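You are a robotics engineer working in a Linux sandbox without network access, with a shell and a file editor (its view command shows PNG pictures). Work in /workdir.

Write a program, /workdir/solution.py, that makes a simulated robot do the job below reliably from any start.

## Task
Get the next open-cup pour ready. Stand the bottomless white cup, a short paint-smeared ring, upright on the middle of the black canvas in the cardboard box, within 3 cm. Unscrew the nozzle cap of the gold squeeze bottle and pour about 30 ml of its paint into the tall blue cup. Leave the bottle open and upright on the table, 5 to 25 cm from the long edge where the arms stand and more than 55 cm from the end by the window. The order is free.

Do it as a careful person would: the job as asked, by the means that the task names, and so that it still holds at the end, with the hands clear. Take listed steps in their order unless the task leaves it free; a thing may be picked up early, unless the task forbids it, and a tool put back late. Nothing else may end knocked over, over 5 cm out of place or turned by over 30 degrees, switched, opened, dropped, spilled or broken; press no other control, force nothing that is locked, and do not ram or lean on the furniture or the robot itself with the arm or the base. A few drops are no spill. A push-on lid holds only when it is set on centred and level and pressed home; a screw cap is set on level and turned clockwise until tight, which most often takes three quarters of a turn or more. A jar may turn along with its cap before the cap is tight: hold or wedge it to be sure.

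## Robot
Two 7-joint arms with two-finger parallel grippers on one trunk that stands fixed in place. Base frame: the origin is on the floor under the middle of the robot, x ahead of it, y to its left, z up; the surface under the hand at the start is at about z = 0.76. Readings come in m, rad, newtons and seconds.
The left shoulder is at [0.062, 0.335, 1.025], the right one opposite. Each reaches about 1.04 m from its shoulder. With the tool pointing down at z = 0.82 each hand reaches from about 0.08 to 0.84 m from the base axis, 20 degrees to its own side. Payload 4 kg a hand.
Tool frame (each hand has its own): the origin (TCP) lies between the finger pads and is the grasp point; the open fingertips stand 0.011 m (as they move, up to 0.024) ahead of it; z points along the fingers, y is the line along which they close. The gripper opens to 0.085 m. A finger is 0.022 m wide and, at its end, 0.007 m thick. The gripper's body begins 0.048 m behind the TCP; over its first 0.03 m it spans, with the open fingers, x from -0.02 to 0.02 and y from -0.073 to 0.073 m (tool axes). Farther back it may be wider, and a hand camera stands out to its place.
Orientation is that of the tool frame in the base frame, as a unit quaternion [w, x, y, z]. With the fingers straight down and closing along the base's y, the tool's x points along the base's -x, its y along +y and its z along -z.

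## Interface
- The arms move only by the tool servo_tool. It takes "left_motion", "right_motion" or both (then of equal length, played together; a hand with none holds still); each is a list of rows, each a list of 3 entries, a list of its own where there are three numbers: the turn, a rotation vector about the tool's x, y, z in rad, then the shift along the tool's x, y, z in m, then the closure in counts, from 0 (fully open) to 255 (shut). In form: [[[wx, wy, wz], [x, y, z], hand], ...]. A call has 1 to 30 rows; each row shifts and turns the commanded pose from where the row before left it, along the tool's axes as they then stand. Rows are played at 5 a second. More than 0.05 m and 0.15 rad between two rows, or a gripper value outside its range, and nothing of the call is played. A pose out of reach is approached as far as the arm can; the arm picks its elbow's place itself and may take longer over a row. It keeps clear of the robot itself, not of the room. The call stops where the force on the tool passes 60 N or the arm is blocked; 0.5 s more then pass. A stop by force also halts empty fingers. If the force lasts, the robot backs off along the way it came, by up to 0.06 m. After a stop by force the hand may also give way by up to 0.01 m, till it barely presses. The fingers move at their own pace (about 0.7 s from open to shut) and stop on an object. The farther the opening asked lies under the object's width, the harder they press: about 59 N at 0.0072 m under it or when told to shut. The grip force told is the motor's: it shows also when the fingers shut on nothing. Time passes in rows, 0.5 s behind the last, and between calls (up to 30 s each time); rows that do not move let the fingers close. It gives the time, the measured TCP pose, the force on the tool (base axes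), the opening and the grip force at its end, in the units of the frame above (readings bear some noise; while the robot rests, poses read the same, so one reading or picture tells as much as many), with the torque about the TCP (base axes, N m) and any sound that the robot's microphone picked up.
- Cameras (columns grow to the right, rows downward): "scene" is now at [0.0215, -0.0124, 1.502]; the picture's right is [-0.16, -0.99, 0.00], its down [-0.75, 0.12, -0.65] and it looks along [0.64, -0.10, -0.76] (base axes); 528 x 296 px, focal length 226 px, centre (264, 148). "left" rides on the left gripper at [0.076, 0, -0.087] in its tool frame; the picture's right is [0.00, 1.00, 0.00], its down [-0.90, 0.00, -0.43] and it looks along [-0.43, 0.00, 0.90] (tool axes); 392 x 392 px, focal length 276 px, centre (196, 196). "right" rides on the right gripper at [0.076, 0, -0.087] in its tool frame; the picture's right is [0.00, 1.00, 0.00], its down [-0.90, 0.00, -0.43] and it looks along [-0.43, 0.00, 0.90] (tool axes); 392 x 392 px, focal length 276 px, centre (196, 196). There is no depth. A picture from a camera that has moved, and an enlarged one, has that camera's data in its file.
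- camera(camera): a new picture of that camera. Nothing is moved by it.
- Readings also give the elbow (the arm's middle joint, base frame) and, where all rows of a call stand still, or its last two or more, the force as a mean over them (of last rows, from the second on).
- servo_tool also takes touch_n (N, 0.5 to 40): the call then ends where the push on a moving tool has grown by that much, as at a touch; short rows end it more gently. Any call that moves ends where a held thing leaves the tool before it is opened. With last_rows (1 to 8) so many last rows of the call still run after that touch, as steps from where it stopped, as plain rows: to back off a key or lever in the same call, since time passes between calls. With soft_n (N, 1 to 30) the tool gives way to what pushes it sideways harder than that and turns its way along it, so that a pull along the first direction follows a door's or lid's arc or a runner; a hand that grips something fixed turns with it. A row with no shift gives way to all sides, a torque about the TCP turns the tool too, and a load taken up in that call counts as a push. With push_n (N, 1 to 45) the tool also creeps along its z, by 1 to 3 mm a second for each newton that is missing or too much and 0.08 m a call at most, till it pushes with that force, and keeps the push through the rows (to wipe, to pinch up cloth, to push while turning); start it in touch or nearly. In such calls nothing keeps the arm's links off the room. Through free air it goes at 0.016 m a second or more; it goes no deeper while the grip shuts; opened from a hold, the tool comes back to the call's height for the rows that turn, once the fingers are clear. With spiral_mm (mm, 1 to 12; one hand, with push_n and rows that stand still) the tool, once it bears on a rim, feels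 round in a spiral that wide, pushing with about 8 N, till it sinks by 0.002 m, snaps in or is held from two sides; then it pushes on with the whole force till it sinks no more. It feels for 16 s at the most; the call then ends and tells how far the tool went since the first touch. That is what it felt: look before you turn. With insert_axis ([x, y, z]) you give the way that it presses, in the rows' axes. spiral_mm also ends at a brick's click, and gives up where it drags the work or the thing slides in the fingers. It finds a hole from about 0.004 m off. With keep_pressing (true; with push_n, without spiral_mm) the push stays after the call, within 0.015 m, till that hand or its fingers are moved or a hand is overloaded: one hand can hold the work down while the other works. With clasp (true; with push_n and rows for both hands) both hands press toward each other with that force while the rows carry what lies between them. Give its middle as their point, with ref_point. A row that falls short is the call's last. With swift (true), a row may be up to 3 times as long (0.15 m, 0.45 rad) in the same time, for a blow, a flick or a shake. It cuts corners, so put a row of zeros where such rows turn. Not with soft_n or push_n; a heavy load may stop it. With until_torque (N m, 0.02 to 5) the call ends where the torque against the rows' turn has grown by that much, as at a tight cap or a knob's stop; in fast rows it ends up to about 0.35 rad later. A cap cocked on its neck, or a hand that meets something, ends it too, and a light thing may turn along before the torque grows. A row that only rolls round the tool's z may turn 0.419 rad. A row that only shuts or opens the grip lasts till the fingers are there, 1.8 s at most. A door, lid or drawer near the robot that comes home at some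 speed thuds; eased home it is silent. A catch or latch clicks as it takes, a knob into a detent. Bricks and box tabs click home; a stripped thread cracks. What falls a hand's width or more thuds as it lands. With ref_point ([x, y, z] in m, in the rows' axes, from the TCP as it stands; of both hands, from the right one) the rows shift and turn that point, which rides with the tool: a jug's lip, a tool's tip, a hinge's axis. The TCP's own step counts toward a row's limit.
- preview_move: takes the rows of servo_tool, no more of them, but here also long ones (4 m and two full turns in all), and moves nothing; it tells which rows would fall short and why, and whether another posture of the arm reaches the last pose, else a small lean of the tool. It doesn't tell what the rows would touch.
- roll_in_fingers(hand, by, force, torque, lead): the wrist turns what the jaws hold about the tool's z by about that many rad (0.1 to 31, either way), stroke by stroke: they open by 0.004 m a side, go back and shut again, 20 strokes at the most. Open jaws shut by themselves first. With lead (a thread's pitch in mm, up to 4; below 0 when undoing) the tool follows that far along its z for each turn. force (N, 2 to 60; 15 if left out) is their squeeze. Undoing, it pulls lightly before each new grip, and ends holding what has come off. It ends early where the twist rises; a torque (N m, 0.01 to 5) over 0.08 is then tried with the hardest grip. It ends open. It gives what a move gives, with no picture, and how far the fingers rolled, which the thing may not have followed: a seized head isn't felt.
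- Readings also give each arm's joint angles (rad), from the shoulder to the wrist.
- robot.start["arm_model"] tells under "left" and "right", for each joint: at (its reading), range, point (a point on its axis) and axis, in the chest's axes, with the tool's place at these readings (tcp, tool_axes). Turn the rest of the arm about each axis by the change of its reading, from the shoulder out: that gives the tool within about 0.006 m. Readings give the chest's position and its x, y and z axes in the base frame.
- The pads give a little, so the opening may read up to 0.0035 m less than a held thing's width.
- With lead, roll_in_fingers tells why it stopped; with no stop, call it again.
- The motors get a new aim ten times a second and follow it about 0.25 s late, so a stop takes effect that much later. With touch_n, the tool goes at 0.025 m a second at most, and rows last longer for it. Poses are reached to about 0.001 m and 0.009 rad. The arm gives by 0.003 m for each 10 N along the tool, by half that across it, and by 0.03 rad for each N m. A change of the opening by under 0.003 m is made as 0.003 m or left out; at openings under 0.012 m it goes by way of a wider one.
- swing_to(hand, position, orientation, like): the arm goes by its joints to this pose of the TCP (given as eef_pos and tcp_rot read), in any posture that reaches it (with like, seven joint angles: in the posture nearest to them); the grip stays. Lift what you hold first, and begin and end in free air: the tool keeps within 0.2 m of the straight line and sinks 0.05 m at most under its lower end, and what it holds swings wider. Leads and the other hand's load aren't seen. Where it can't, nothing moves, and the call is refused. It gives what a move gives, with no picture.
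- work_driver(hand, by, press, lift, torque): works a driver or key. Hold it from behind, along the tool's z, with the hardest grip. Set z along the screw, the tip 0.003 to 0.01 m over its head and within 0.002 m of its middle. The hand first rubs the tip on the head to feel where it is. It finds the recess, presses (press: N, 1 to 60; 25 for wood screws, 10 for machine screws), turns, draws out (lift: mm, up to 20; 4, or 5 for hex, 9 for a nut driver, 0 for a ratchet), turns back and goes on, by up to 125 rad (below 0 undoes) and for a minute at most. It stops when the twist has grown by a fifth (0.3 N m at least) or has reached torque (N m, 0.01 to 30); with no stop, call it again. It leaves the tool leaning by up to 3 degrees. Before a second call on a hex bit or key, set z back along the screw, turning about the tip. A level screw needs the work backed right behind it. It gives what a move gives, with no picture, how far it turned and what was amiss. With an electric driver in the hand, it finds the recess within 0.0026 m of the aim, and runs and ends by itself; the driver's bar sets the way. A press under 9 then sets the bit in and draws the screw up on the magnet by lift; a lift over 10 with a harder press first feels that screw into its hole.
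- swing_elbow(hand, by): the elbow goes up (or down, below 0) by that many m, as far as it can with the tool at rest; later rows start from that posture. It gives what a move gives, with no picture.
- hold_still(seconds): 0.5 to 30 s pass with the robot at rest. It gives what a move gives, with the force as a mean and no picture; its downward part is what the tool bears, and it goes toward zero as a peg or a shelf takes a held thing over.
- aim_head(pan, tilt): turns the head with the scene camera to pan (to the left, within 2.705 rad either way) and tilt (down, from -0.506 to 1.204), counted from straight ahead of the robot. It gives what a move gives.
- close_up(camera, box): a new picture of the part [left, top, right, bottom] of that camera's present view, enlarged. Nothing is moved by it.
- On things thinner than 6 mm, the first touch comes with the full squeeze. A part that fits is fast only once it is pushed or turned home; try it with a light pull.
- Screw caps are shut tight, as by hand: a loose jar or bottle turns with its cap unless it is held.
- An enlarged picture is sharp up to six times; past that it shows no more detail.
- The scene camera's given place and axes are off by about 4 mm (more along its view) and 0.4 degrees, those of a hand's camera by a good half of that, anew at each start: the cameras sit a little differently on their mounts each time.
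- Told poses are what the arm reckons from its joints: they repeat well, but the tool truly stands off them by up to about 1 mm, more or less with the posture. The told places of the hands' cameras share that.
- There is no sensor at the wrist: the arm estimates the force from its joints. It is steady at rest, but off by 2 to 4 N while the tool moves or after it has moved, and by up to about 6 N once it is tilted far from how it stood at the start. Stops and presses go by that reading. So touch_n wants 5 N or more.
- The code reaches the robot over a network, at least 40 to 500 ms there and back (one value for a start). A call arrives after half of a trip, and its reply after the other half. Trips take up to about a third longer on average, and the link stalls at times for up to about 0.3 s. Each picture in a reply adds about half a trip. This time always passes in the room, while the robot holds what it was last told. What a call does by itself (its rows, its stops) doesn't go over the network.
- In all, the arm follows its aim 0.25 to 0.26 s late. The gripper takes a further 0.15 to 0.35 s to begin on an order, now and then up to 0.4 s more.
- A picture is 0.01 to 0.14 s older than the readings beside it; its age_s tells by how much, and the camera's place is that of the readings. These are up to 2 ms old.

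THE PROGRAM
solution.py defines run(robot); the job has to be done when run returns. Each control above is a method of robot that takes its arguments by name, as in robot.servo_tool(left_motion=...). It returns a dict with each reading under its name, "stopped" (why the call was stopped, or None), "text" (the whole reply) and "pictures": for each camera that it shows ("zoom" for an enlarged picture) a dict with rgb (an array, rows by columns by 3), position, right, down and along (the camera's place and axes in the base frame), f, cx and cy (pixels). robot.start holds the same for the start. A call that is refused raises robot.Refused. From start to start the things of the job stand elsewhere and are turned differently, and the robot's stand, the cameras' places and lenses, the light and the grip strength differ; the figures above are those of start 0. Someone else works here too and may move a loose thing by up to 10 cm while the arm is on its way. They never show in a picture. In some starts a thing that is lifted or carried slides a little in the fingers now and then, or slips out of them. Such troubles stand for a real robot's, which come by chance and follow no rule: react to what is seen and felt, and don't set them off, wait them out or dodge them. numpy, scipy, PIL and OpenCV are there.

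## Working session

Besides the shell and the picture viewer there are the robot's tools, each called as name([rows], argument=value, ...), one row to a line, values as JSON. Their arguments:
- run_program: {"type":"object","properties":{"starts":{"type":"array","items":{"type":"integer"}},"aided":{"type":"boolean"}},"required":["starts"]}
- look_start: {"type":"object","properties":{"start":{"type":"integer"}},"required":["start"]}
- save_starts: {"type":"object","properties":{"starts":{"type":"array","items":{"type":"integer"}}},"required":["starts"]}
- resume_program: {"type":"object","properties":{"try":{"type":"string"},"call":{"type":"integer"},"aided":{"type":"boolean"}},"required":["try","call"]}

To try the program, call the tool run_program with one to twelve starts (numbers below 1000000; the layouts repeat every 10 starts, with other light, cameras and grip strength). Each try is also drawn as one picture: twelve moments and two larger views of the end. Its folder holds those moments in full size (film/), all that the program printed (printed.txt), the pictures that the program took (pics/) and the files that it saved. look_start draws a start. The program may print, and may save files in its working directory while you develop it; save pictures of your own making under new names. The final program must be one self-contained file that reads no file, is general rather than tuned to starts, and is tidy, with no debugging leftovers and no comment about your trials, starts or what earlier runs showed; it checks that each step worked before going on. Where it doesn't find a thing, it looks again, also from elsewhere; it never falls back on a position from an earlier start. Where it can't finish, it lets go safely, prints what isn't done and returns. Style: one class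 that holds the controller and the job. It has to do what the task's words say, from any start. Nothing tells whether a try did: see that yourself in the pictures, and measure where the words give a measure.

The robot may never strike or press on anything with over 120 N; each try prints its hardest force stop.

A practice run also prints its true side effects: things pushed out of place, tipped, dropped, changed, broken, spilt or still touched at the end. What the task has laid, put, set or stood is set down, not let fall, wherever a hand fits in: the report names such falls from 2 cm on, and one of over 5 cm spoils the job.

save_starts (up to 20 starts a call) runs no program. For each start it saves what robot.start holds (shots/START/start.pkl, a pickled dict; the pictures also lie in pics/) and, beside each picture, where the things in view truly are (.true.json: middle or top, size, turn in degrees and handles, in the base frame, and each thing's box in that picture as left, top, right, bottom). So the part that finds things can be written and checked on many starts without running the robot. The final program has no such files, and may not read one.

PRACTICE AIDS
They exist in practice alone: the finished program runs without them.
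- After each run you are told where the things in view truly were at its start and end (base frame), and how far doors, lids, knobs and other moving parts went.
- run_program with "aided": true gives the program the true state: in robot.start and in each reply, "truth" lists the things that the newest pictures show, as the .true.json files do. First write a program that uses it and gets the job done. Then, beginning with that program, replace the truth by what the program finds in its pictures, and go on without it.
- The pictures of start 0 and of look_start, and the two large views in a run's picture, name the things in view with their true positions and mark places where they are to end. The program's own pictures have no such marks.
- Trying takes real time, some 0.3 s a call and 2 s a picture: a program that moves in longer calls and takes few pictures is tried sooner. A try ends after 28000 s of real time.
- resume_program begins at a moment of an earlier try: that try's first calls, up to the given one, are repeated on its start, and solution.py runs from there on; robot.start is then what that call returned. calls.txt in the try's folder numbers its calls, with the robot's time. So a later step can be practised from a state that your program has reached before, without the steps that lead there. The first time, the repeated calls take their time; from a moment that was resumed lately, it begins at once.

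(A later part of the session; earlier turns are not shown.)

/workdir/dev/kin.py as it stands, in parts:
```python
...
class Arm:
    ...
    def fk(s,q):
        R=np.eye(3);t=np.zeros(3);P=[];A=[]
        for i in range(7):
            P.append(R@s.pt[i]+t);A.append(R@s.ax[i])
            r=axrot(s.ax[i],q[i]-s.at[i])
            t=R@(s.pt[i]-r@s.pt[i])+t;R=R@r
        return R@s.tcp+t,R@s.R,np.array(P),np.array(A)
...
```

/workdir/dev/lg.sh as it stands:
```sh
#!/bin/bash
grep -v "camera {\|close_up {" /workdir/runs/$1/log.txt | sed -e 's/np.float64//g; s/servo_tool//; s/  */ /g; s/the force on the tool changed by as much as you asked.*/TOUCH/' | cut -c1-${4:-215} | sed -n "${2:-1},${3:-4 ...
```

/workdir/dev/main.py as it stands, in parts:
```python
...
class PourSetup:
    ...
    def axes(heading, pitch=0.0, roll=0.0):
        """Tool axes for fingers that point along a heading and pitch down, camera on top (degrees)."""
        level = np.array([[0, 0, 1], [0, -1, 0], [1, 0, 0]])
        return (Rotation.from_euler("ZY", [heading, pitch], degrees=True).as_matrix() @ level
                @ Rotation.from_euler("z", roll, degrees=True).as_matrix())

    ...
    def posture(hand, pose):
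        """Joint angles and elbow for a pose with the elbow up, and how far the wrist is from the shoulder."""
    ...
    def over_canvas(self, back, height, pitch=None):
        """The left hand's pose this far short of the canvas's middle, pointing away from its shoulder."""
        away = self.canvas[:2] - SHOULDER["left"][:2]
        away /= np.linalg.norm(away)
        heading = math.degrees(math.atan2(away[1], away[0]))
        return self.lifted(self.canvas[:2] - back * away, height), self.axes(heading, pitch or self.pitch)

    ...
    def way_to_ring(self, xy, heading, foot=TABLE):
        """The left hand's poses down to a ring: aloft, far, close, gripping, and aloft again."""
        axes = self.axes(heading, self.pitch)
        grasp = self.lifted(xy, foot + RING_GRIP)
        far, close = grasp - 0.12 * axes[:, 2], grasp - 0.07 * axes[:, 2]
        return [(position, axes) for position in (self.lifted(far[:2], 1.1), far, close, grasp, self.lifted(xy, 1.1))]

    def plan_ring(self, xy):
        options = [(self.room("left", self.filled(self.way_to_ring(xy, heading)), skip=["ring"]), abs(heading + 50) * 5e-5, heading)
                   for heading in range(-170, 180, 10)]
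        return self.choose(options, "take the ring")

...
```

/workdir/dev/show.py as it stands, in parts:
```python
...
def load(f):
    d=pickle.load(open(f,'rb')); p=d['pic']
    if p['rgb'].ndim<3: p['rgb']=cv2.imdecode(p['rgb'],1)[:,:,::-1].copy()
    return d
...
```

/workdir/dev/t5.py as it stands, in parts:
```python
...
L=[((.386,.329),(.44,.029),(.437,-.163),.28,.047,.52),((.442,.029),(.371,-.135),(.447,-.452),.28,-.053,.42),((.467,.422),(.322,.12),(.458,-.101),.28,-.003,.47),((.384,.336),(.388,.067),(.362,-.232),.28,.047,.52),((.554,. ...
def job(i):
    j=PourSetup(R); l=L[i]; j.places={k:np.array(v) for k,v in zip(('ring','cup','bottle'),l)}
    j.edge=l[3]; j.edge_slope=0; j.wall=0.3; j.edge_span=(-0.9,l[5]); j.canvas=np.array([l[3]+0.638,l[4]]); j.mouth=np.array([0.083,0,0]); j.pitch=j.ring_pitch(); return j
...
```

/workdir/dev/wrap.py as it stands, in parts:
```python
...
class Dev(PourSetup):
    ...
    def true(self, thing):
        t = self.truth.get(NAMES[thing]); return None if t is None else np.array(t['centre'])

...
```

```bash
cd /workdir/dev; ./lg.sh 011_start24 1 200 200; cat ../runs/011_start24/printed.txt | tail -5
```

```text
1 1.3 get_ready>park>move right [0.424, -0.3396, 1.1196] q [-1. 0.51 -1.59 1.47 0.52 1.67 2.6 ] el 1.3949 F [0.0, 0.0, 0.0] op 0.0851 0.1 
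2 18.2 park>swing>go swing_to right [0.4201, -0.4797, 1.15] q [-1.12 0.69 -0.11 1.57 2.09 -2.04 -0.78] el 1.3501 F [1.4, -3.3, 1.1] op 0.0851 0.1 
3 19.0 get_ready>park>move left [0.3701, 0.0675, 1.1462] q [ 0.65 0.22 -0.07 1.28 0.02 1.64 2.43] el 1.4351 F [-1.3, 1.8, -0.5] op 0.0851 0.0 
4 31.1 park>swing>go swing_to left [0.3803, 0.4602, 1.1502] q [-0.99 0.33 0.03 1.55 2.39 -1.89 -0.9 ] el 1.4231 F [0.0, -0.4, -1.7] op 0.0851 0.0 
5 32.4 get_ready>aim_head aim_head {'pan': 0.0, 'tilt': 0.92}
 table True 0.3430000000000002 -5.551115123125783e-17 ((-0.9099999999999995), (0.48000000000000176)) 0.29200000000000015 {'name': 'table front edge', 'top': [0.455, -0.2, 0.76], 'size': [1.24, 0.25], 
 spot cup [ 0.3926 -0.0137] [0.9] err [12.5692 -0.67 ] true [ 0.38 -0.013 0.815]
 spot cup [ 0.3932 -0.0137] [0.97] err [13.2239 -0.7417] true [ 0.38 -0.013 0.815]
 spot bottle [ 0.4201 -0.3213] [0.85, 0.19, 0.31, 0.34] err [16.1165 -3.2664] true [ 0.404 -0.318 0.839]
 spot bottle [ 0.4184 -0.3199] [0.82] err [14.4097 -1.9499] true [ 0.404 -0.318 0.839]
 spot cup [ 0.3931 -0.0136] [0.9] err [13.0871 -0.5921] true [ 0.38 -0.013 0.815]
 spot bottle [ 0.4203 -0.3215] [0.86] err [16.338 -3.5001] true [ 0.404 -0.318 0.839]
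 spot ring [0.5717 0.1633] [0.31, 0.96, 0.47, 0.64] err [17.6727 0.3018] true [0.554 0.163 0.779]
 spot ring [0.5698 0.1631] [1.0] err [15.7912 0.1468] true [0.554 0.163 0.779]
 choose take the ring [((0.018), 0.003)] 10 of 3
16 51.9 pick_ring>swing>go swing_to left [0.4731, 0.1459, 1.0999] q [ 1. 0.03 0.05 2.1 -1.95 -0.91 1.29] el 1.4449 F [-0.9, 2.4, -0.8] op 0.0851 0.0 
17 52.8 place_ring>pick_ring>grip left [0.473, 0.1459, 1.1002] q [ 1. 0.03 0.05 2.1 -1.95 -0.91 1.29] el 1.4449 F [-0.7, 2.3, -1.0] op 0.0851 0.1 
19 55.2 place_ring>pick_ring>move left [0.4734, 0.1449, 0.8535] q [ 0.92 0.7 -0.02 2.41 -1.14 -0.96 0.03] el 1.3459 F [0.5, 2.0, -1.0] op 0.0851 0.0 
 spot ring [0.5581 0.1614] [0.93] err [ 4.0796 -1.5681] true [0.554 0.163 0.779]
21 56.4 place_ring>pick_ring>move left [0.5025, 0.1517, 0.8252] q [ 0.86 0.8 0. 2.36 -1.02 -0.97 -0.02] el 1.3168 F [-1.5, 3.2, -1.2] op 0.0851 0.1 
 spot ring [0.5578 0.1611] [0.9] err [ 3.7996 -1.9481] true [0.554 0.163 0.779]
23 57.4 place_ring>pick_ring>move left [0.5008, 0.1513, 0.8254] q [ 0.85 0.8 -0. 2.37 -1.01 -0.98 -0.04] el 1.3171 F [-0.3, 2.7, -1.4] op 0.0851 0.0 
24 60.8 place_ring>pick_ring left [0.5581, 0.1617, 0.7848] q [ 0.74 0.93 0.04 2.24 -0.86 -0.95 -0.05] el 1.2761 F [-1.1, 1.8, -0.2] op 0.0851 0.0 
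25 63.2 pick_ring>take>grip left [0.5578, 0.1617, 0.785] q [ 0.74 0.93 0.04 2.24 -0.86 -0.96 -0.05] el 1.2761 F [-1.2, 1.8, 0.1] op 0.0562 4.4 stopped in row 1 (left hand): the held thing left the too
 MOVED bottomless plastic cup [0.555, 0.162, 0.779] -> [0.555, 0.161, 0.845] tilt 0
27 65.1 place_ring>pick_ring>move left [0.5578, 0.1615, 0.8506] q [ 0.77 0.73 0.09 2.26 -0.96 -0.82 0.11] el 1.3379 F [0.5, 2.5, -2.1] op 0.0559 4.2 
 MOVED bottomless plastic cup [0.555, 0.161, 0.845] -> [0.555, 0.16, 1.094] tilt 0
29 67.5 place_ring>pick_ring>move left [0.5574, 0.1605, 1.0992] q [ 0.86 0.14 0.17 1.99 -1.92 -0.7 1.41] el 1.4408 F [-0.4, 0.1, -1.3] op 0.0559 4.7 
 MOVED bottomless plastic cup [0.555, 0.16, 1.094] -> [0.683, 0.102, 1.115] tilt 0
30 73.8 place_ring>swing>go swing_to left [0.6857, 0.1005, 1.1203] q [ 0.35 0.3 0.01 1.69 -0.06 0.18 0.06] el 1.4259 F [-0.1, 0.3, -1.3] op 0.0559 4.4 
 MOVED bottomless plastic cup [0.683, 0.102, 1.115] -> [0.87, 0.033, 0.983] tilt 0
32 76.2 place_ring>move left [0.8727, 0.0319, 0.9883] q [ 0.35 0.88 0.01 1.1 -0.06 0.2 0.06] el 1.2928 F [0.8, 1.2, 1.1] op 0.0559 4.7 
 MOVED bottomless plastic cup [0.87, 0.033, 0.983] -> [0.945, 0.006, 0.915] tilt 0
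34 77.7 place_ring>move left [0.9482, 0.0046, 0.9204] q [ 0.36 1.18 0.03 0.66 -0.07 0.34 0.05] el 1.183 F [0.1, 0.1, -0.6] op 0.0559 4.0 
 MOVED bottomless plastic cup [0.945, 0.006, 0.915] -> [0.964, -0.001, 0.889] tilt 0
35 78.7 place_ring>set_down>move left [0.9668, -0.0023, 0.8946] q [ 0.36 1.3 0.04 0.49 -0.07 0.4 0.04] el 1.1389 F [0.6, 2.0, -0.2] op 0.0559 4.5 
 MOVED bottomless plastic cup [0.964, -0.001, 0.889] -> [0.964, -0.002, 0.868] tilt 0
36 81.5 place_ring>set_down left [0.9672, -0.0038, 0.8724] q [ 0.36 1.33 0.04 0.49 -0.07 0.37 0.04] el 1.1259 F [-1.1, 0.8, -0.6] op 0.0559 4.3 stopped in row 9 (left hand): the force on the tool chan
37 82.9 place_ring>release>grip left [0.9672, -0.0038, 0.8725] q [ 0.36 1.33 0.04 0.49 -0.07 0.37 0.04] el 1.1269 F [-1.0, 0.8, -0.8] op 0.0851 0.1 
38 84.5 place_ring>move left [0.9191, 0.0145, 0.9207] q [ 0.35 1.09 0.01 0.89 -0.06 0.2 0.06] el 1.2209 F [-0.8, 1.5, -1.6] op 0.0851 0.0 
40 86.2 place_ring>move left [0.8547, 0.0384, 0.9995] q [ 0.37 0.82 0.03 1.19 -0.06 0.18 0.04] el 1.311 F [0.1, 1.1, -0.5] op 0.0851 0.0 
42 88.5 place_ring>move left [0.6859, 0.1014, 1.1203] q [ 0.35 0.3 0. 1.69 -0.04 0.19 0.05] el 1.426 F [1.1, 0.4, -1.6] op 0.0851 0.0 
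44 89.5 place_ring>park>move left [0.6862, 0.1011, 1.1199] q [ 0.35 0.3 0. 1.69 -0.04 0.19 0.05] el 1.426 F [1.2, 0.3, -1.6] op 0.0851 0.0 
45 97.3 park>swing>go swing_to left [0.3801, 0.4596, 1.15] q [-0.98 0.33 0.04 1.55 2.39 -1.89 -0.9 ] el 1.423 F [1.3, -0.5, -0.8] op 0.0851 0.1 
 spot cup [ 0.3937 -0.0138] [0.95] err [13.6532 -0.7685] true [ 0.38 -0.013 0.815]
 spot bottle [ 0.4202 -0.3214] [0.84, 0.19, 0.33, 0.21] err [16.2449 -3.3668] true [ 0.404 -0.318 0.839]
 spot bottle [ 0.4183 -0.3199] [0.82] err [14.292 -1.8563] true [ 0.404 -0.318 0.839]
 choose take the bottle [((0.082), 0.0)] 80 of 14
49 99.2 open_bottle>hold_bottle>grip right [0.4201, -0.4799, 1.15] q [-1.12 0.69 -0.11 1.57 2.09 -2.04 -0.78] el 1.3491 F [0.0, -3.3, 2.0] op 0.0751 0.0 
50 101.1 open_bottle>hold_bottle>move right [0.3989, -0.4273, 1.0349] q [-1.2 0.92 -0.4 1.68 2.38 -1.77 -0.62] el 1.282 F [0.6, -3.2, 3.4] op 0.0751 0.0 
52 103.0 open_bottle>hold_bottle>move right [0.3985, -0.4292, 0.8346] q [-1.15 1.34 -0.3 1.54 2.5 -1.61 -0.4 ] el 1.122 F [0.9, -2.9, 2.8] op 0.0751 0.0 
 spot bottle [ 0.4033 -0.3187] [0.76] err [-0.7082 -0.6665] true [ 0.404 -0.318 0.839]
54 104.4 open_bottle>hold_bottle>move right [0.3929, -0.3777, 0.8353] q [-1.13 1.32 -0.34 1.71 2.48 -1.46 -0.33] el 1.1309 F [1.8, -3.4, 2.6] op 0.0751 0.0 
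 spot bottle [ 0.4034 -0.3195] [0.75] err [-0.6055 -1.4691] true [ 0.404 -0.318 0.839]
56 106.4 open_bottle>hold_bottle>move right [0.4029, -0.3186, 0.8347] q [-1.06 1.33 -0.37 1.83 2.4 -1.32 -0.26] el 1.1263 F [0.1, -4.8, 1.3] op 0.0751 0.0 
57 108.2 hold_bottle>take>grip right [0.4034, -0.3199, 0.835] q [-1.06 1.33 -0.37 1.82 2.4 -1.32 -0.27] el 1.127 F [0.3, -4.1, 0.9] op 0.0514 48.6 
 spot cup [ 0.3933 -0.0135] [0.97] err [13.2606 -0.5054] true [ 0.38 -0.013 0.815]
 choose open the bottle [((0.112), (0.014))] (array([ 0.403, -0.2 ]), 90) of 108
 MOVED gold paint bottle [0.404, -0.318, 0.839] -> [0.404, -0.318, 0.869] tilt 0
 MOVED gold paint bottle nozzle cap [0.404, -0.318, 0.928] -> [0.404, -0.318, 0.959] tilt 0
60 109.9 bring_bottle_into_reach>stand_bottle>move right [0.4037, -0.3194, 0.865] q [-1.08 1.26 -0.4 1.87 2.39 -1.33 -0.3 ] el 1.1548 F [1.4, -2.7, -0.1] op 0.0514 48.5 
 MOVED gold paint bottle [0.404, -0.318, 0.869] -> [0.402, -0.198, 0.869] tilt 0
 MOVED gold paint bottle nozzle cap [0.404, -0.318, 0.959] -> [0.402, -0.198, 0.958] tilt 0
61 111.7 bring_bottle_into_reach>stand_bottle>move right [0.4022, -0.2001, 0.8646] q [-0.85 1.3 -0.5 1.95 2.32 -1.16 -0.27] el 1.142 F [1.1, -2.8, 0.6] op 0.0514 48.4 
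62 113.2 bring_bottle_into_reach>stand_bottle>raise_elbow swing_elbow right [0.4026, -0.2004, 0.8647] q [-0.62 1.21 -0.19 1.96 2.14 -1.41 -0.08] el 1.1739 F [0.8, -2.7, 0.7] op 0.0514 49.2 
 MOVED gold paint bottle [0.402, -0.199, 0.869] -> [0.402, -0.198, 0.859] tilt 0
 MOVED gold paint bottle nozzle cap [0.402, -0.198, 0.958] -> [0.402, -0.198, 0.948] tilt 0
64 114.2 stand_bottle>set_down>move right [0.4024, -0.1994, 0.8546] q [-0.62 1.24 -0.19 1.94 2.14 -1.41 -0.07] el 1.1609 F [1.7, -3.6, 3.3] op 0.0514 48.6 
 MOVED gold paint bottle [0.402, -0.198, 0.859] -> [0.403, -0.198, 0.839] tilt 0
 MOVED gold paint bottle nozzle cap [0.402, -0.198, 0.948] -> [0.403, -0.198, 0.929] tilt 0
65 116.8 bring_bottle_into_reach>stand_bottle>set_down right [0.4034, -0.2002, 0.8352] q [-0.62 1.29 -0.18 1.92 2.14 -1.39 -0.05] el 1.1441 F [0.5, -2.9, 3.1] op 0.0514 48.4 stopped in row 9 (right ha
66 128.5 unscrew>swing>go swing_to left [0.3599, 0.15, 1.0803] q [ 0.49 0.09 -0.05 1.65 0.01 1.4 -0.54] el 1.444 F [-1.6, 1.7, -0.5] op 0.0851 0.0 
67 131.3 open_bottle>unscrew>move left [0.4031, -0.1996, 0.9795] q [ 0.97 0.86 -0.07 0.75 0.05 1.54 -1.02] el 1.2989 F [-1.2, 1.5, 0.0] op 0.0851 0.0 
70 133.1 open_bottle>unscrew>grip left [0.4029, -0.2004, 0.9797] q [ 0.97 0.86 -0.07 0.75 0.05 1.54 -1.02] el 1.2999 F [-0.7, 1.4, 0.0] op 0.0603 0.1 
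71 135.7 open_bottle>unscrew left [0.4032, -0.2, 0.9291] q [ 0.96 0.88 -0.07 0.87 0.05 1.4 -1.02] el 1.2942 F [-0.6, 2.1, 0.7] op 0.0603 0.0 
72 137.1 open_bottle>unscrew>grip left [0.4034, -0.1995, 0.9296] q [ 0.96 0.88 -0.07 0.87 0.06 1.4 -1.01] el 1.2931 F [-1.9, 3.3, 2.0] op 0.0363 16.5 
 MOVED gold paint bottle nozzle cap [0.404, -0.199, 0.928] -> [0.403, -0.199, 0.937] tilt 0
73 162.8 open_bottle>unscrew roll_in_fingers left [0.4027, -0.1985, 0.9384] q [ 1.13 0.87 0.35 0.88 -0.28 1.43 -2.76] el 1.2952 F [-1.2, 1.8, -1.1] op 0.0363 58.7 it has come off its thread and is sti
 MOVED gold paint bottle nozzle cap [0.403, -0.199, 0.937] -> [0.403, -0.199, 0.974] tilt 0
74 164.2 open_bottle>unscrew>move left [0.4026, -0.1985, 0.9752] q [ 1.12 0.85 0.36 0.79 -0.27 1.53 -2.77] el 1.3 F [-1.3, 2.9, 0.4] op 0.0363 58.1 
 spot cup [ 0.3933 -0.0136] [0.97] err [13.3481 -0.6442] true [ 0.38 -0.013 0.815]
 choose put the cap down [((0.064), (0.01))] [0.483 0.12 0.7835] of 39
 MOVED gold paint bottle nozzle cap [0.403, -0.199, 0.974] -> [0.483, 0.12, 0.973] tilt 1
77 167.2 open_bottle>put_aside>move left [0.4825, 0.1198, 0.9743] q [ 0.73 0.46 0.42 1.53 -0.2 1.19 -2.18] el 1.4009 F [-2.3, 2.1, 0.9] op 0.0363 59.0 
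 MOVED gold paint bottle nozzle cap [0.483, 0.12, 0.973] -> [0.483, 0.121, 0.801] tilt 0
78 169.6 put_aside>set_down>move left [0.4831, 0.1214, 0.8031] q [ 0.67 0.7 0.34 1.75 -0.33 0.75 -2.07] el 1.3451 F [-0.2, 3.0, 0.1] op 0.0363 59.0 
 MOVED gold paint bottle nozzle cap [0.483, 0.121, 0.801] -> [0.484, 0.12, 0.783] tilt 0
79 172.0 open_bottle>put_aside>set_down left [0.4835, 0.1204, 0.7847] q [ 0.67 0.74 0.33 1.76 -0.34 0.7 -2.07] el 1.3349 F [-1.5, 1.7, 0.4] op 0.0363 58.1 stopped in row 9 (left hand): the force on th
80 173.2 put_aside>release>grip left [0.4835, 0.1204, 0.7847] q [ 0.67 0.74 0.33 1.76 -0.34 0.7 -2.07] el 1.3349 F [-1.5, 1.6, 0.1] op 0.0603 0.1 
81 175.2 open_bottle>put_aside>move left [0.4825, 0.1209, 0.975] q [ 0.74 0.46 0.44 1.53 -0.21 1.2 -2.17] el 1.4 F [-1.1, 1.0, -0.2] op 0.0603 0.1 
 spot cup [ 0.3935 -0.0136] [0.97] err [13.5419 -0.6241] true [ 0.38 -0.013 0.815]
 choose pour [((0.051), 0.001)] (80, -1, 80) of 24
83 176.6 pour>move left [0.4824, 0.12, 1.0601] q [ 0.74 0.4 0.45 1.33 -0.18 1.45 -2.21] el 1.4099 F [-3.0, 1.2, 0.7] op 0.0603 0.1 
84 188.1 pour>swing>go swing_to left [0.416, 0.1122, 1.1055] q [ 0.14 0.2 0.04 1.62 2.51 -1.41 -1.36] el 1.4369 F [-0.4, 0.3, -0.8] op 0.0603 0.0 
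85 189.3 pour>move left [0.4155, 0.1116, 1.0349] q [ 0.14 0.26 0.04 1.78 2.48 -1.24 -1.24] el 1.4312 F [-0.4, 0.9, 0.2] op 0.0603 0.0 
 spot cup [ 0.3784 -0.0129] [0.94] err [-1.5926 0.097 ] true [ 0.38 -0.013 0.815]
87 190.3 pour>move left [0.3999, 0.1121, 1.0348] q [ 0.15 0.22 0.04 1.83 2.48 -1.21 -1.23] el 1.4352 F [1.0, 0.5, 0.1] op 0.0603 0.1 
 MOVED gold paint bottle [0.403, -0.199, 0.839] -> [0.497, -0.032, 0.977] tilt 0
90 194.0 pour>move right [0.4969, -0.0332, 0.9726] q [-0.33 0.98 -0.44 2.05 1.53 -1.21 -0.13] el 1.261 F [1.2, -3.5, 2.1] op 0.0514 48.9 
 spot cup [ 0.3776 -0.0123] [0.71] err [-2.4271 0.6616] true [ 0.38 -0.013 0.815]
 MOVED gold paint bottle [0.497, -0.032, 0.977] -> [0.453, -0.024, 0.924] tilt 55
93 196.8 pour>move right [0.4561, -0.0259, 0.9213] q [-0.29 1.11 -0.38 2.15 1.47 -1.24 1.08] el 1.215 F [-0.7, -2.6, 0.0] op 0.0514 48.6 
 MOVED gold paint bottle [0.454, -0.024, 0.924] -> [0.496, -0.032, 0.976] tilt 0
97 199.8 pour>move right [0.4952, -0.034, 0.9717] q [-0.32 0.98 -0.42 2.06 1.52 -1.22 -0.12] el 1.261 F [0.3, -1.6, -0.2] op 0.0514 48.3 
98 201.0 pour>park>grip left [0.4002, 0.1123, 1.0347] q [ 0.15 0.22 0.04 1.83 2.48 -1.21 -1.23] el 1.4349 F [1.0, 1.1, -0.6] op 0.0751 0.0 
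99 202.2 pour>park>move left [0.3997, 0.1128, 1.1208] q [ 0.16 0.15 0.05 1.63 2.52 -1.43 -1.4 ] el 1.4408 F [-0.1, -0.8, -1.3] op 0.0751 0.1 
100 205.8 park>swing>go swing_to left [0.3794, 0.4602, 1.1499] q [-0.98 0.33 0.04 1.55 2.39 -1.89 -0.9 ] el 1.423 F [-0.6, -0.2, -1.1] op 0.0751 0.0 
 spot cup [ 0.3933 -0.0139] [0.95] err [13.3173 -0.9129] true [ 0.38 -0.013 0.815]
 choose leave the bottle [((0.042), (0.002))] (array([ 0.493, -0.11 ]), 75) of 108
 MOVED gold paint bottle [0.496, -0.032, 0.976] -> [0.495, -0.032, 0.869] tilt 0
102 208.4 leave_bottle>stand_bottle>move right [0.4951, -0.0336, 0.8647] q [-0.3 1.25 -0.36 1.97 1.55 -1.23 0.06] el 1.158 F [0.7, -2.0, 2.1] op 0.0514 48.9 
 MOVED gold paint bottle [0.495, -0.032, 0.869] -> [0.494, -0.108, 0.869] tilt 0
103 209.8 leave_bottle>stand_bottle>move right [0.4937, -0.1099, 0.8648] q [-0.44 1.23 -0.29 2.03 1.63 -1.29 0.09] el 1.165 F [1.1, -2.4, -0.9] op 0.0514 48.7 
 MOVED gold paint bottle [0.494, -0.108, 0.869] -> [0.493, -0.108, 0.859] tilt 0
105 210.8 stand_bottle>set_down>move right [0.4926, -0.11, 0.8551] q [-0.44 1.26 -0.28 2.02 1.63 -1.29 0.11] el 1.155 F [0.6, -2.6, 0.9] op 0.0514 48.4 
 MOVED gold paint bottle [0.493, -0.108, 0.859] -> [0.493, -0.108, 0.839] tilt 0
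106 213.3 leave_bottle>stand_bottle>set_down right [0.4926, -0.1097, 0.8351] q [-0.44 1.31 -0.28 1.99 1.64 -1.29 0.13] el 1.1341 F [0.9, -1.9, 3.1] op 0.0514 49.3 stopped in row 9 (right hand): the fo
107 214.5 leave_bottle>release>grip right [0.4926, -0.1096, 0.835] q [-0.44 1.31 -0.28 1.99 1.64 -1.29 0.13] el 1.1341 F [1.2, -2.0, 3.1] op 0.0751 0.1 
108 216.3 leave_bottle>move right [0.4723, -0.1883, 0.8352] q [-0.58 1.29 -0.18 1.97 1.83 -1.37 0.07] el 1.1431 F [1.5, -2.9, 1.6] op 0.0751 0.0 
 spot bottle [ 0.4933 -0.1089] [0.76] err [-0.7125 -0.9129] true [ 0.494 -0.108 0.839]
110 217.3 leave_bottle>park>grip right [0.4724, -0.188, 0.8351] q [-0.58 1.29 -0.18 1.97 1.83 -1.37 0.07] el 1.142 F [1.4, -2.8, 1.5] op 0.0751 0.0 
111 219.7 leave_bottle>park>move right [0.4719, -0.1868, 1.1212] q [-0.65 0.53 -0.28 2.08 1.77 -1.52 -0.56] el 1.3889 F [-0.8, -3.7, 1.3] op 0.0751 0.0 
112 222.2 park>swing>go swing_to right [0.4195, -0.4804, 1.1496] q [-1.11 0.69 -0.1 1.57 2.09 -2.05 -0.77] el 1.3501 F [1.2, -3.1, 1.0] op 0.0751 0.0 
The job is done.
```

```bash
cd /workdir; python - <<'E'
import json,glob
for n in (0,4,5):
    f=glob.glob(f'shots/{n}/pics/*scene*.true.json')[0]
    d=json.load(open(f))
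    d=d if isinstance(d,list) else d.get('things',d)
    for t in d:
        if any(k in t['name'] for k in ('table','edge','window','place','canvas','box')): print(n,t)
E
grep -h "table True" runs/011*/log.txt | cut -c1-420
```

```text
0 {'name': 'wet black canvas', 'centre': [0.918, 0.047, 0.827], 'size': [0.305, 0.305, 0.044], 'yaw': -48.0, 'tilt': 0, 'foot_top_z': [0.805, 0.849], 'box': [177, 73, 266, 127]}
0 {'name': 'table front edge', 'top': [0.405, -0.15, 0.76], 'size': [1.24, 0.25], 'yaw': -90.0}
4 {'name': 'wet black canvas', 'centre': [0.967, -0.003, 0.827], 'size': [0.305, 0.305, 0.044], 'yaw': -48.0, 'tilt': 0, 'foot_top_z': [0.805, 0.849], 'box': [200, 102, 272, 142]}
4 {'name': 'table front edge', 'top': [0.455, -0.2, 0.76], 'size': [1.24, 0.25], 'yaw': -90.0}
5 {'name': 'wet black canvas', 'centre': [0.868, -0.053, 0.827], 'size': [0.305, 0.305, 0.044], 'yaw': -48.0, 'tilt': 0, 'foot_top_z': [0.805, 0.849], 'box': [150, 39, 241, 91]}
5 {'name': 'table front edge', 'top': [0.355, -0.25, 0.76], 'size': [1.24, 0.25], 'yaw': -90.0}
    table True 0.2680000000000001 -5.551115123125783e-17 (np.float64(-0.9599999999999995), np.float64(0.4300000000000017)) 0.30100000000000016 {'name': 'table front edge', 'top': [0.405, -0.25, 0.76], 'size': [1.24, 0.25], 'yaw': -90.0}
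    table True 0.3430000000000002 -5.551115123125783e-17 (np.float64(-0.9099999999999995), np.float64(0.48000000000000176)) 0.29200000000000015 {'name': 'table front edge', 'top': [0.455, -0.2, 0.76], 'size': [1.24, 0.25], 'yaw': -90.0}
    table True 0.22300000000000011 0.009999999999999953 (np.float64(-0.8699999999999994), np.float64(0.5400000000000018)) 0.30400000000000016 {'name': 'table front edge', 'top': [0.355, -0.15, 0.76], 'size': [1.24, 0.25], 'yaw': -90.0}
    table True 0.27400000000000013 -5.551115123125783e-17 (np.float64(-0.8999999999999995), np.float64(0.5400000000000018)) 0.29800000000000015 {'name': 'table front edge', 'top': [0.405, -0.15, 0.76], 'size': [1.24, 0.25], 'yaw': -90.0}
```

View /workdir/runs/011_start24/film.png

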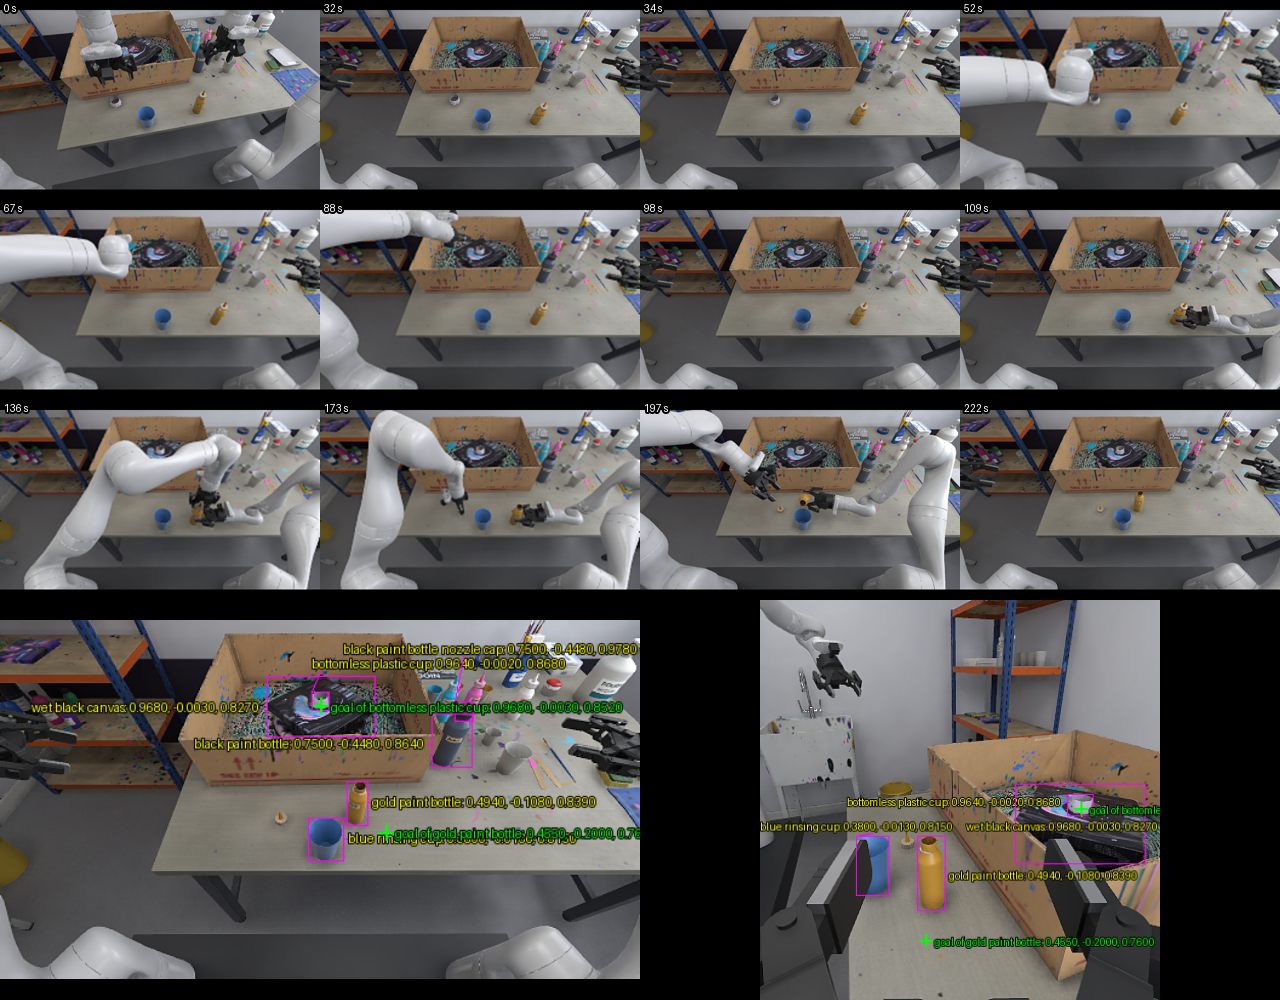

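```bash
cd /workdir/dev; cat > t10.py <<'E'
from kin import *
from t5 import *
s0=pickle.load(open('../shots/0/start.pkl','rb')); L=Arm(s0,'left')
def path(q0,q1):
    P=np.array([L.fk(np.array(q0)+(np.array(q1)-q0)*t)[0] for t in np.linspace(0,1,21)])
    d=P[-1]-P[0]; u=((P-P[0])@d/(d@d)).clip(0,1); dev=np.linalg.norm(P-P[0]-u[:,None]*d,axis=1)
    return 'dev %.2f sink %.2f'%(dev.max(),min(P[0,2],P[-1,2])-P[:,2].min()), P[10]
for name,q0,i in (('24 ok',[0.86,0.14,0.17,1.99,-1.92,-0.7,1.41],4),('26',[0.92,0.05,-0.08,1.97,-2.18,-0.99,1.47],6),('27',[1.05,0.18,-0.02,1.82,-2.54,-1.74,0.76],7)):
    j=job(i); g=j.posture('left',j.over_canvas(0.3,1.12))[0]; print(name,g,path(q0,g))
    det=j.posture('left',(np.array([0.4,0.3,1.15]),j.axes(180,90)))[0]; print('  detour',det,path(q0,det))
print('park->70',path([-0.99,0.33,0.03,1.55,2.39,-1.89,-0.9],[1.05,0.18,-0.02,1.82,-2.54,-1.74,0.76]))
for i in range(10):
    j=job(i); xy=j.places['ring']; h=j.plan_ring(xy); w=j.way_to_ring(xy,h)
    a,b=j.posture('left',w[0])[0],j.posture('left',w[-1])[0]; g=j.posture('left',j.over_canvas(0.3,1.12))[0]
    print(i,h,j.pitch,b,path([-0.99,0.33,0.03,1.55,2.39,-1.89,-0.9],a)[0],'|',path(b,g))
E
python t10.py; grep -h "swing" ../runs/011_start27/log.txt | head -12 | cut -c1-200
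```

```text
24 ok [0.353 0.31  0.    1.684 0.    0.188 0.   ] ('dev 0.09 sink 0.00', array([0.659, 0.053, 1.187]))
  detour [ 0.094  0.066  0.     1.46  -0.     1.615  3.048] ('dev 0.21 sink 0.00', array([ 0.567, -0.005,  1.216]))
26 [ 0.339  0.086  0.     1.869 -0.     0.349  0.   ] ('dev 0.17 sink 0.00', array([0.586, 0.023, 1.24 ]))
  detour [ 0.094  0.066  0.     1.46  -0.     1.615  3.048] ('dev 0.27 sink 0.00', array([ 0.538, -0.061,  1.28 ]))
27 [ 0.321  0.193  0.     1.74  -0.     0.37   0.   ] ('dev 0.19 sink 0.00', array([0.649, 0.081, 1.278]))
  detour [ 0.094  0.066  0.     1.46  -0.     1.615  3.048] ('dev 0.43 sink 0.00', array([ 0.625, -0.021,  1.329]))
park->70 ('dev 0.51 sink 0.00', array([0.498, 0.339, 1.625]))
0 -70 42 [-0.71   0.104  0.     1.918  2.371 -1.515 -1.003] dev 0.00 sink 0.00 | ('dev 0.23 sink 0.00', array([0.693, 0.295, 1.271]))
1 -80 42 [ 0.221  0.159  0.     1.852  2.184 -0.995 -1.471] dev 0.05 sink 0.00 | ('dev 0.13 sink 0.00', array([0.671, 0.04 , 1.243]))
2 -40 42 [-0.799  0.116  0.     1.904  2.234 -1.224 -1.27 ] dev 0.01 sink 0.00 | ('dev 0.24 sink 0.00', array([0.714, 0.354, 1.257]))
3 -60 42 [-0.77   0.024  0.     2.006  2.327 -1.436 -1.07 ] dev 0.00 sink 0.00 | ('dev 0.24 sink 0.00', array([0.68 , 0.322, 1.268]))
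4 10 35 [ 0.716  0.136  0.     1.987 -1.9   -0.738  1.387] dev 0.47 sink 0.00 | ('dev 0.09 sink 0.00', array([0.659, 0.053, 1.192]))
5 -100 42 [-0.547  0.075  0.     1.951  2.542 -1.718 -0.75 ] dev 0.01 sink 0.00 | ('dev 0.21 sink 0.00', array([0.653, 0.174, 1.272]))
6 20 42 [ 1.042  0.143  0.     1.872 -2.213 -1.151  1.337] dev 0.51 sink 0.00 | ('dev 0.19 sink 0.00', array([0.605, 0.018, 1.252]))
7 70 42 [ 1.076  0.187  0.     1.817 -2.543 -1.739  0.758] dev 0.52 sink 0.00 | ('dev 0.19 sink 0.00', array([0.649, 0.078, 1.277]))
8 -70 42 [-0.622  0.11   0.     1.911  2.338 -1.46  -1.06 ] dev 0.00 sink 0.00 | ('dev 0.22 sink 0.00', array([0.677, 0.249, 1.268]))
9 20 42 [ 0.919  0.064  0.     1.963 -2.188 -1.055  1.399] dev 0.51 sink 0.00 | ('dev 0.16 sink 0.00', array([0.603, 0.05 , 1.243]))
2 12.8 park>swing>go swing_to right [0.4202, -0.4797, 1.1499] q [-1.09  0.69 -0.06  1.57  2.08 -2.06 -0.77] el 1.35 F [1.7, 0.5, 1.9] op 0.0853 0.1  
4 27.1 park>swing>go swing_to left [0.3803, 0.4606, 1.1501] q [-0.98  0.33  0.04  1.54  2.39 -1.89 -0.91] el 1.4232 F [1.6, -1.3, -0.8] op 0.0853 0.1  
16 ['pick_ring', 'swing', 'go'] REFUSED swing_to was refused: it found no way there; nothing moved
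17 ['pick_ring', 'swing', 'go'] REFUSED swing_to was refused: it found no way there; nothing moved
18 45.5 pick_ring>swing>go swing_to left [0.4001, 0.3006, 1.1497] q [ 0.18  0.06  0.11  1.47 -0.01  1.61  3.07] el 1.4451 F [2.2, -1.1, -0.8] op 0.0853 0.1  
19 56.3 pick_ring>swing>go swing_to left [0.2805, 0.1488, 1.1001] q [ 1.18  0.31 -0.06  1.64 -2.62 -1.86  0.65] el 1.4252 F [0.8, 1.7, 1.1] op 0.0853 0.1  
33 ['place_ring', 'swing', 'go'] REFUSED swing_to was refused: it found no way there; nothing moved
34 ['place_ring', 'swing', 'go'] REFUSED swing_to was refused: it found no way there; nothing moved
35 ['place_ring', 'swing', 'go'] REFUSED swing_to was refused: it found no way there; nothing moved
41 ['place_ring', 'swing', 'go'] REFUSED swing_to was refused: it found no way there; nothing moved
42 ['place_ring', 'swing', 'go'] REFUSED swing_to was refused: it found no way there; nothing moved
43 ['place_ring', 'swing', 'go'] REFUSED swing_to was refused: it found no way there; nothing moved
```

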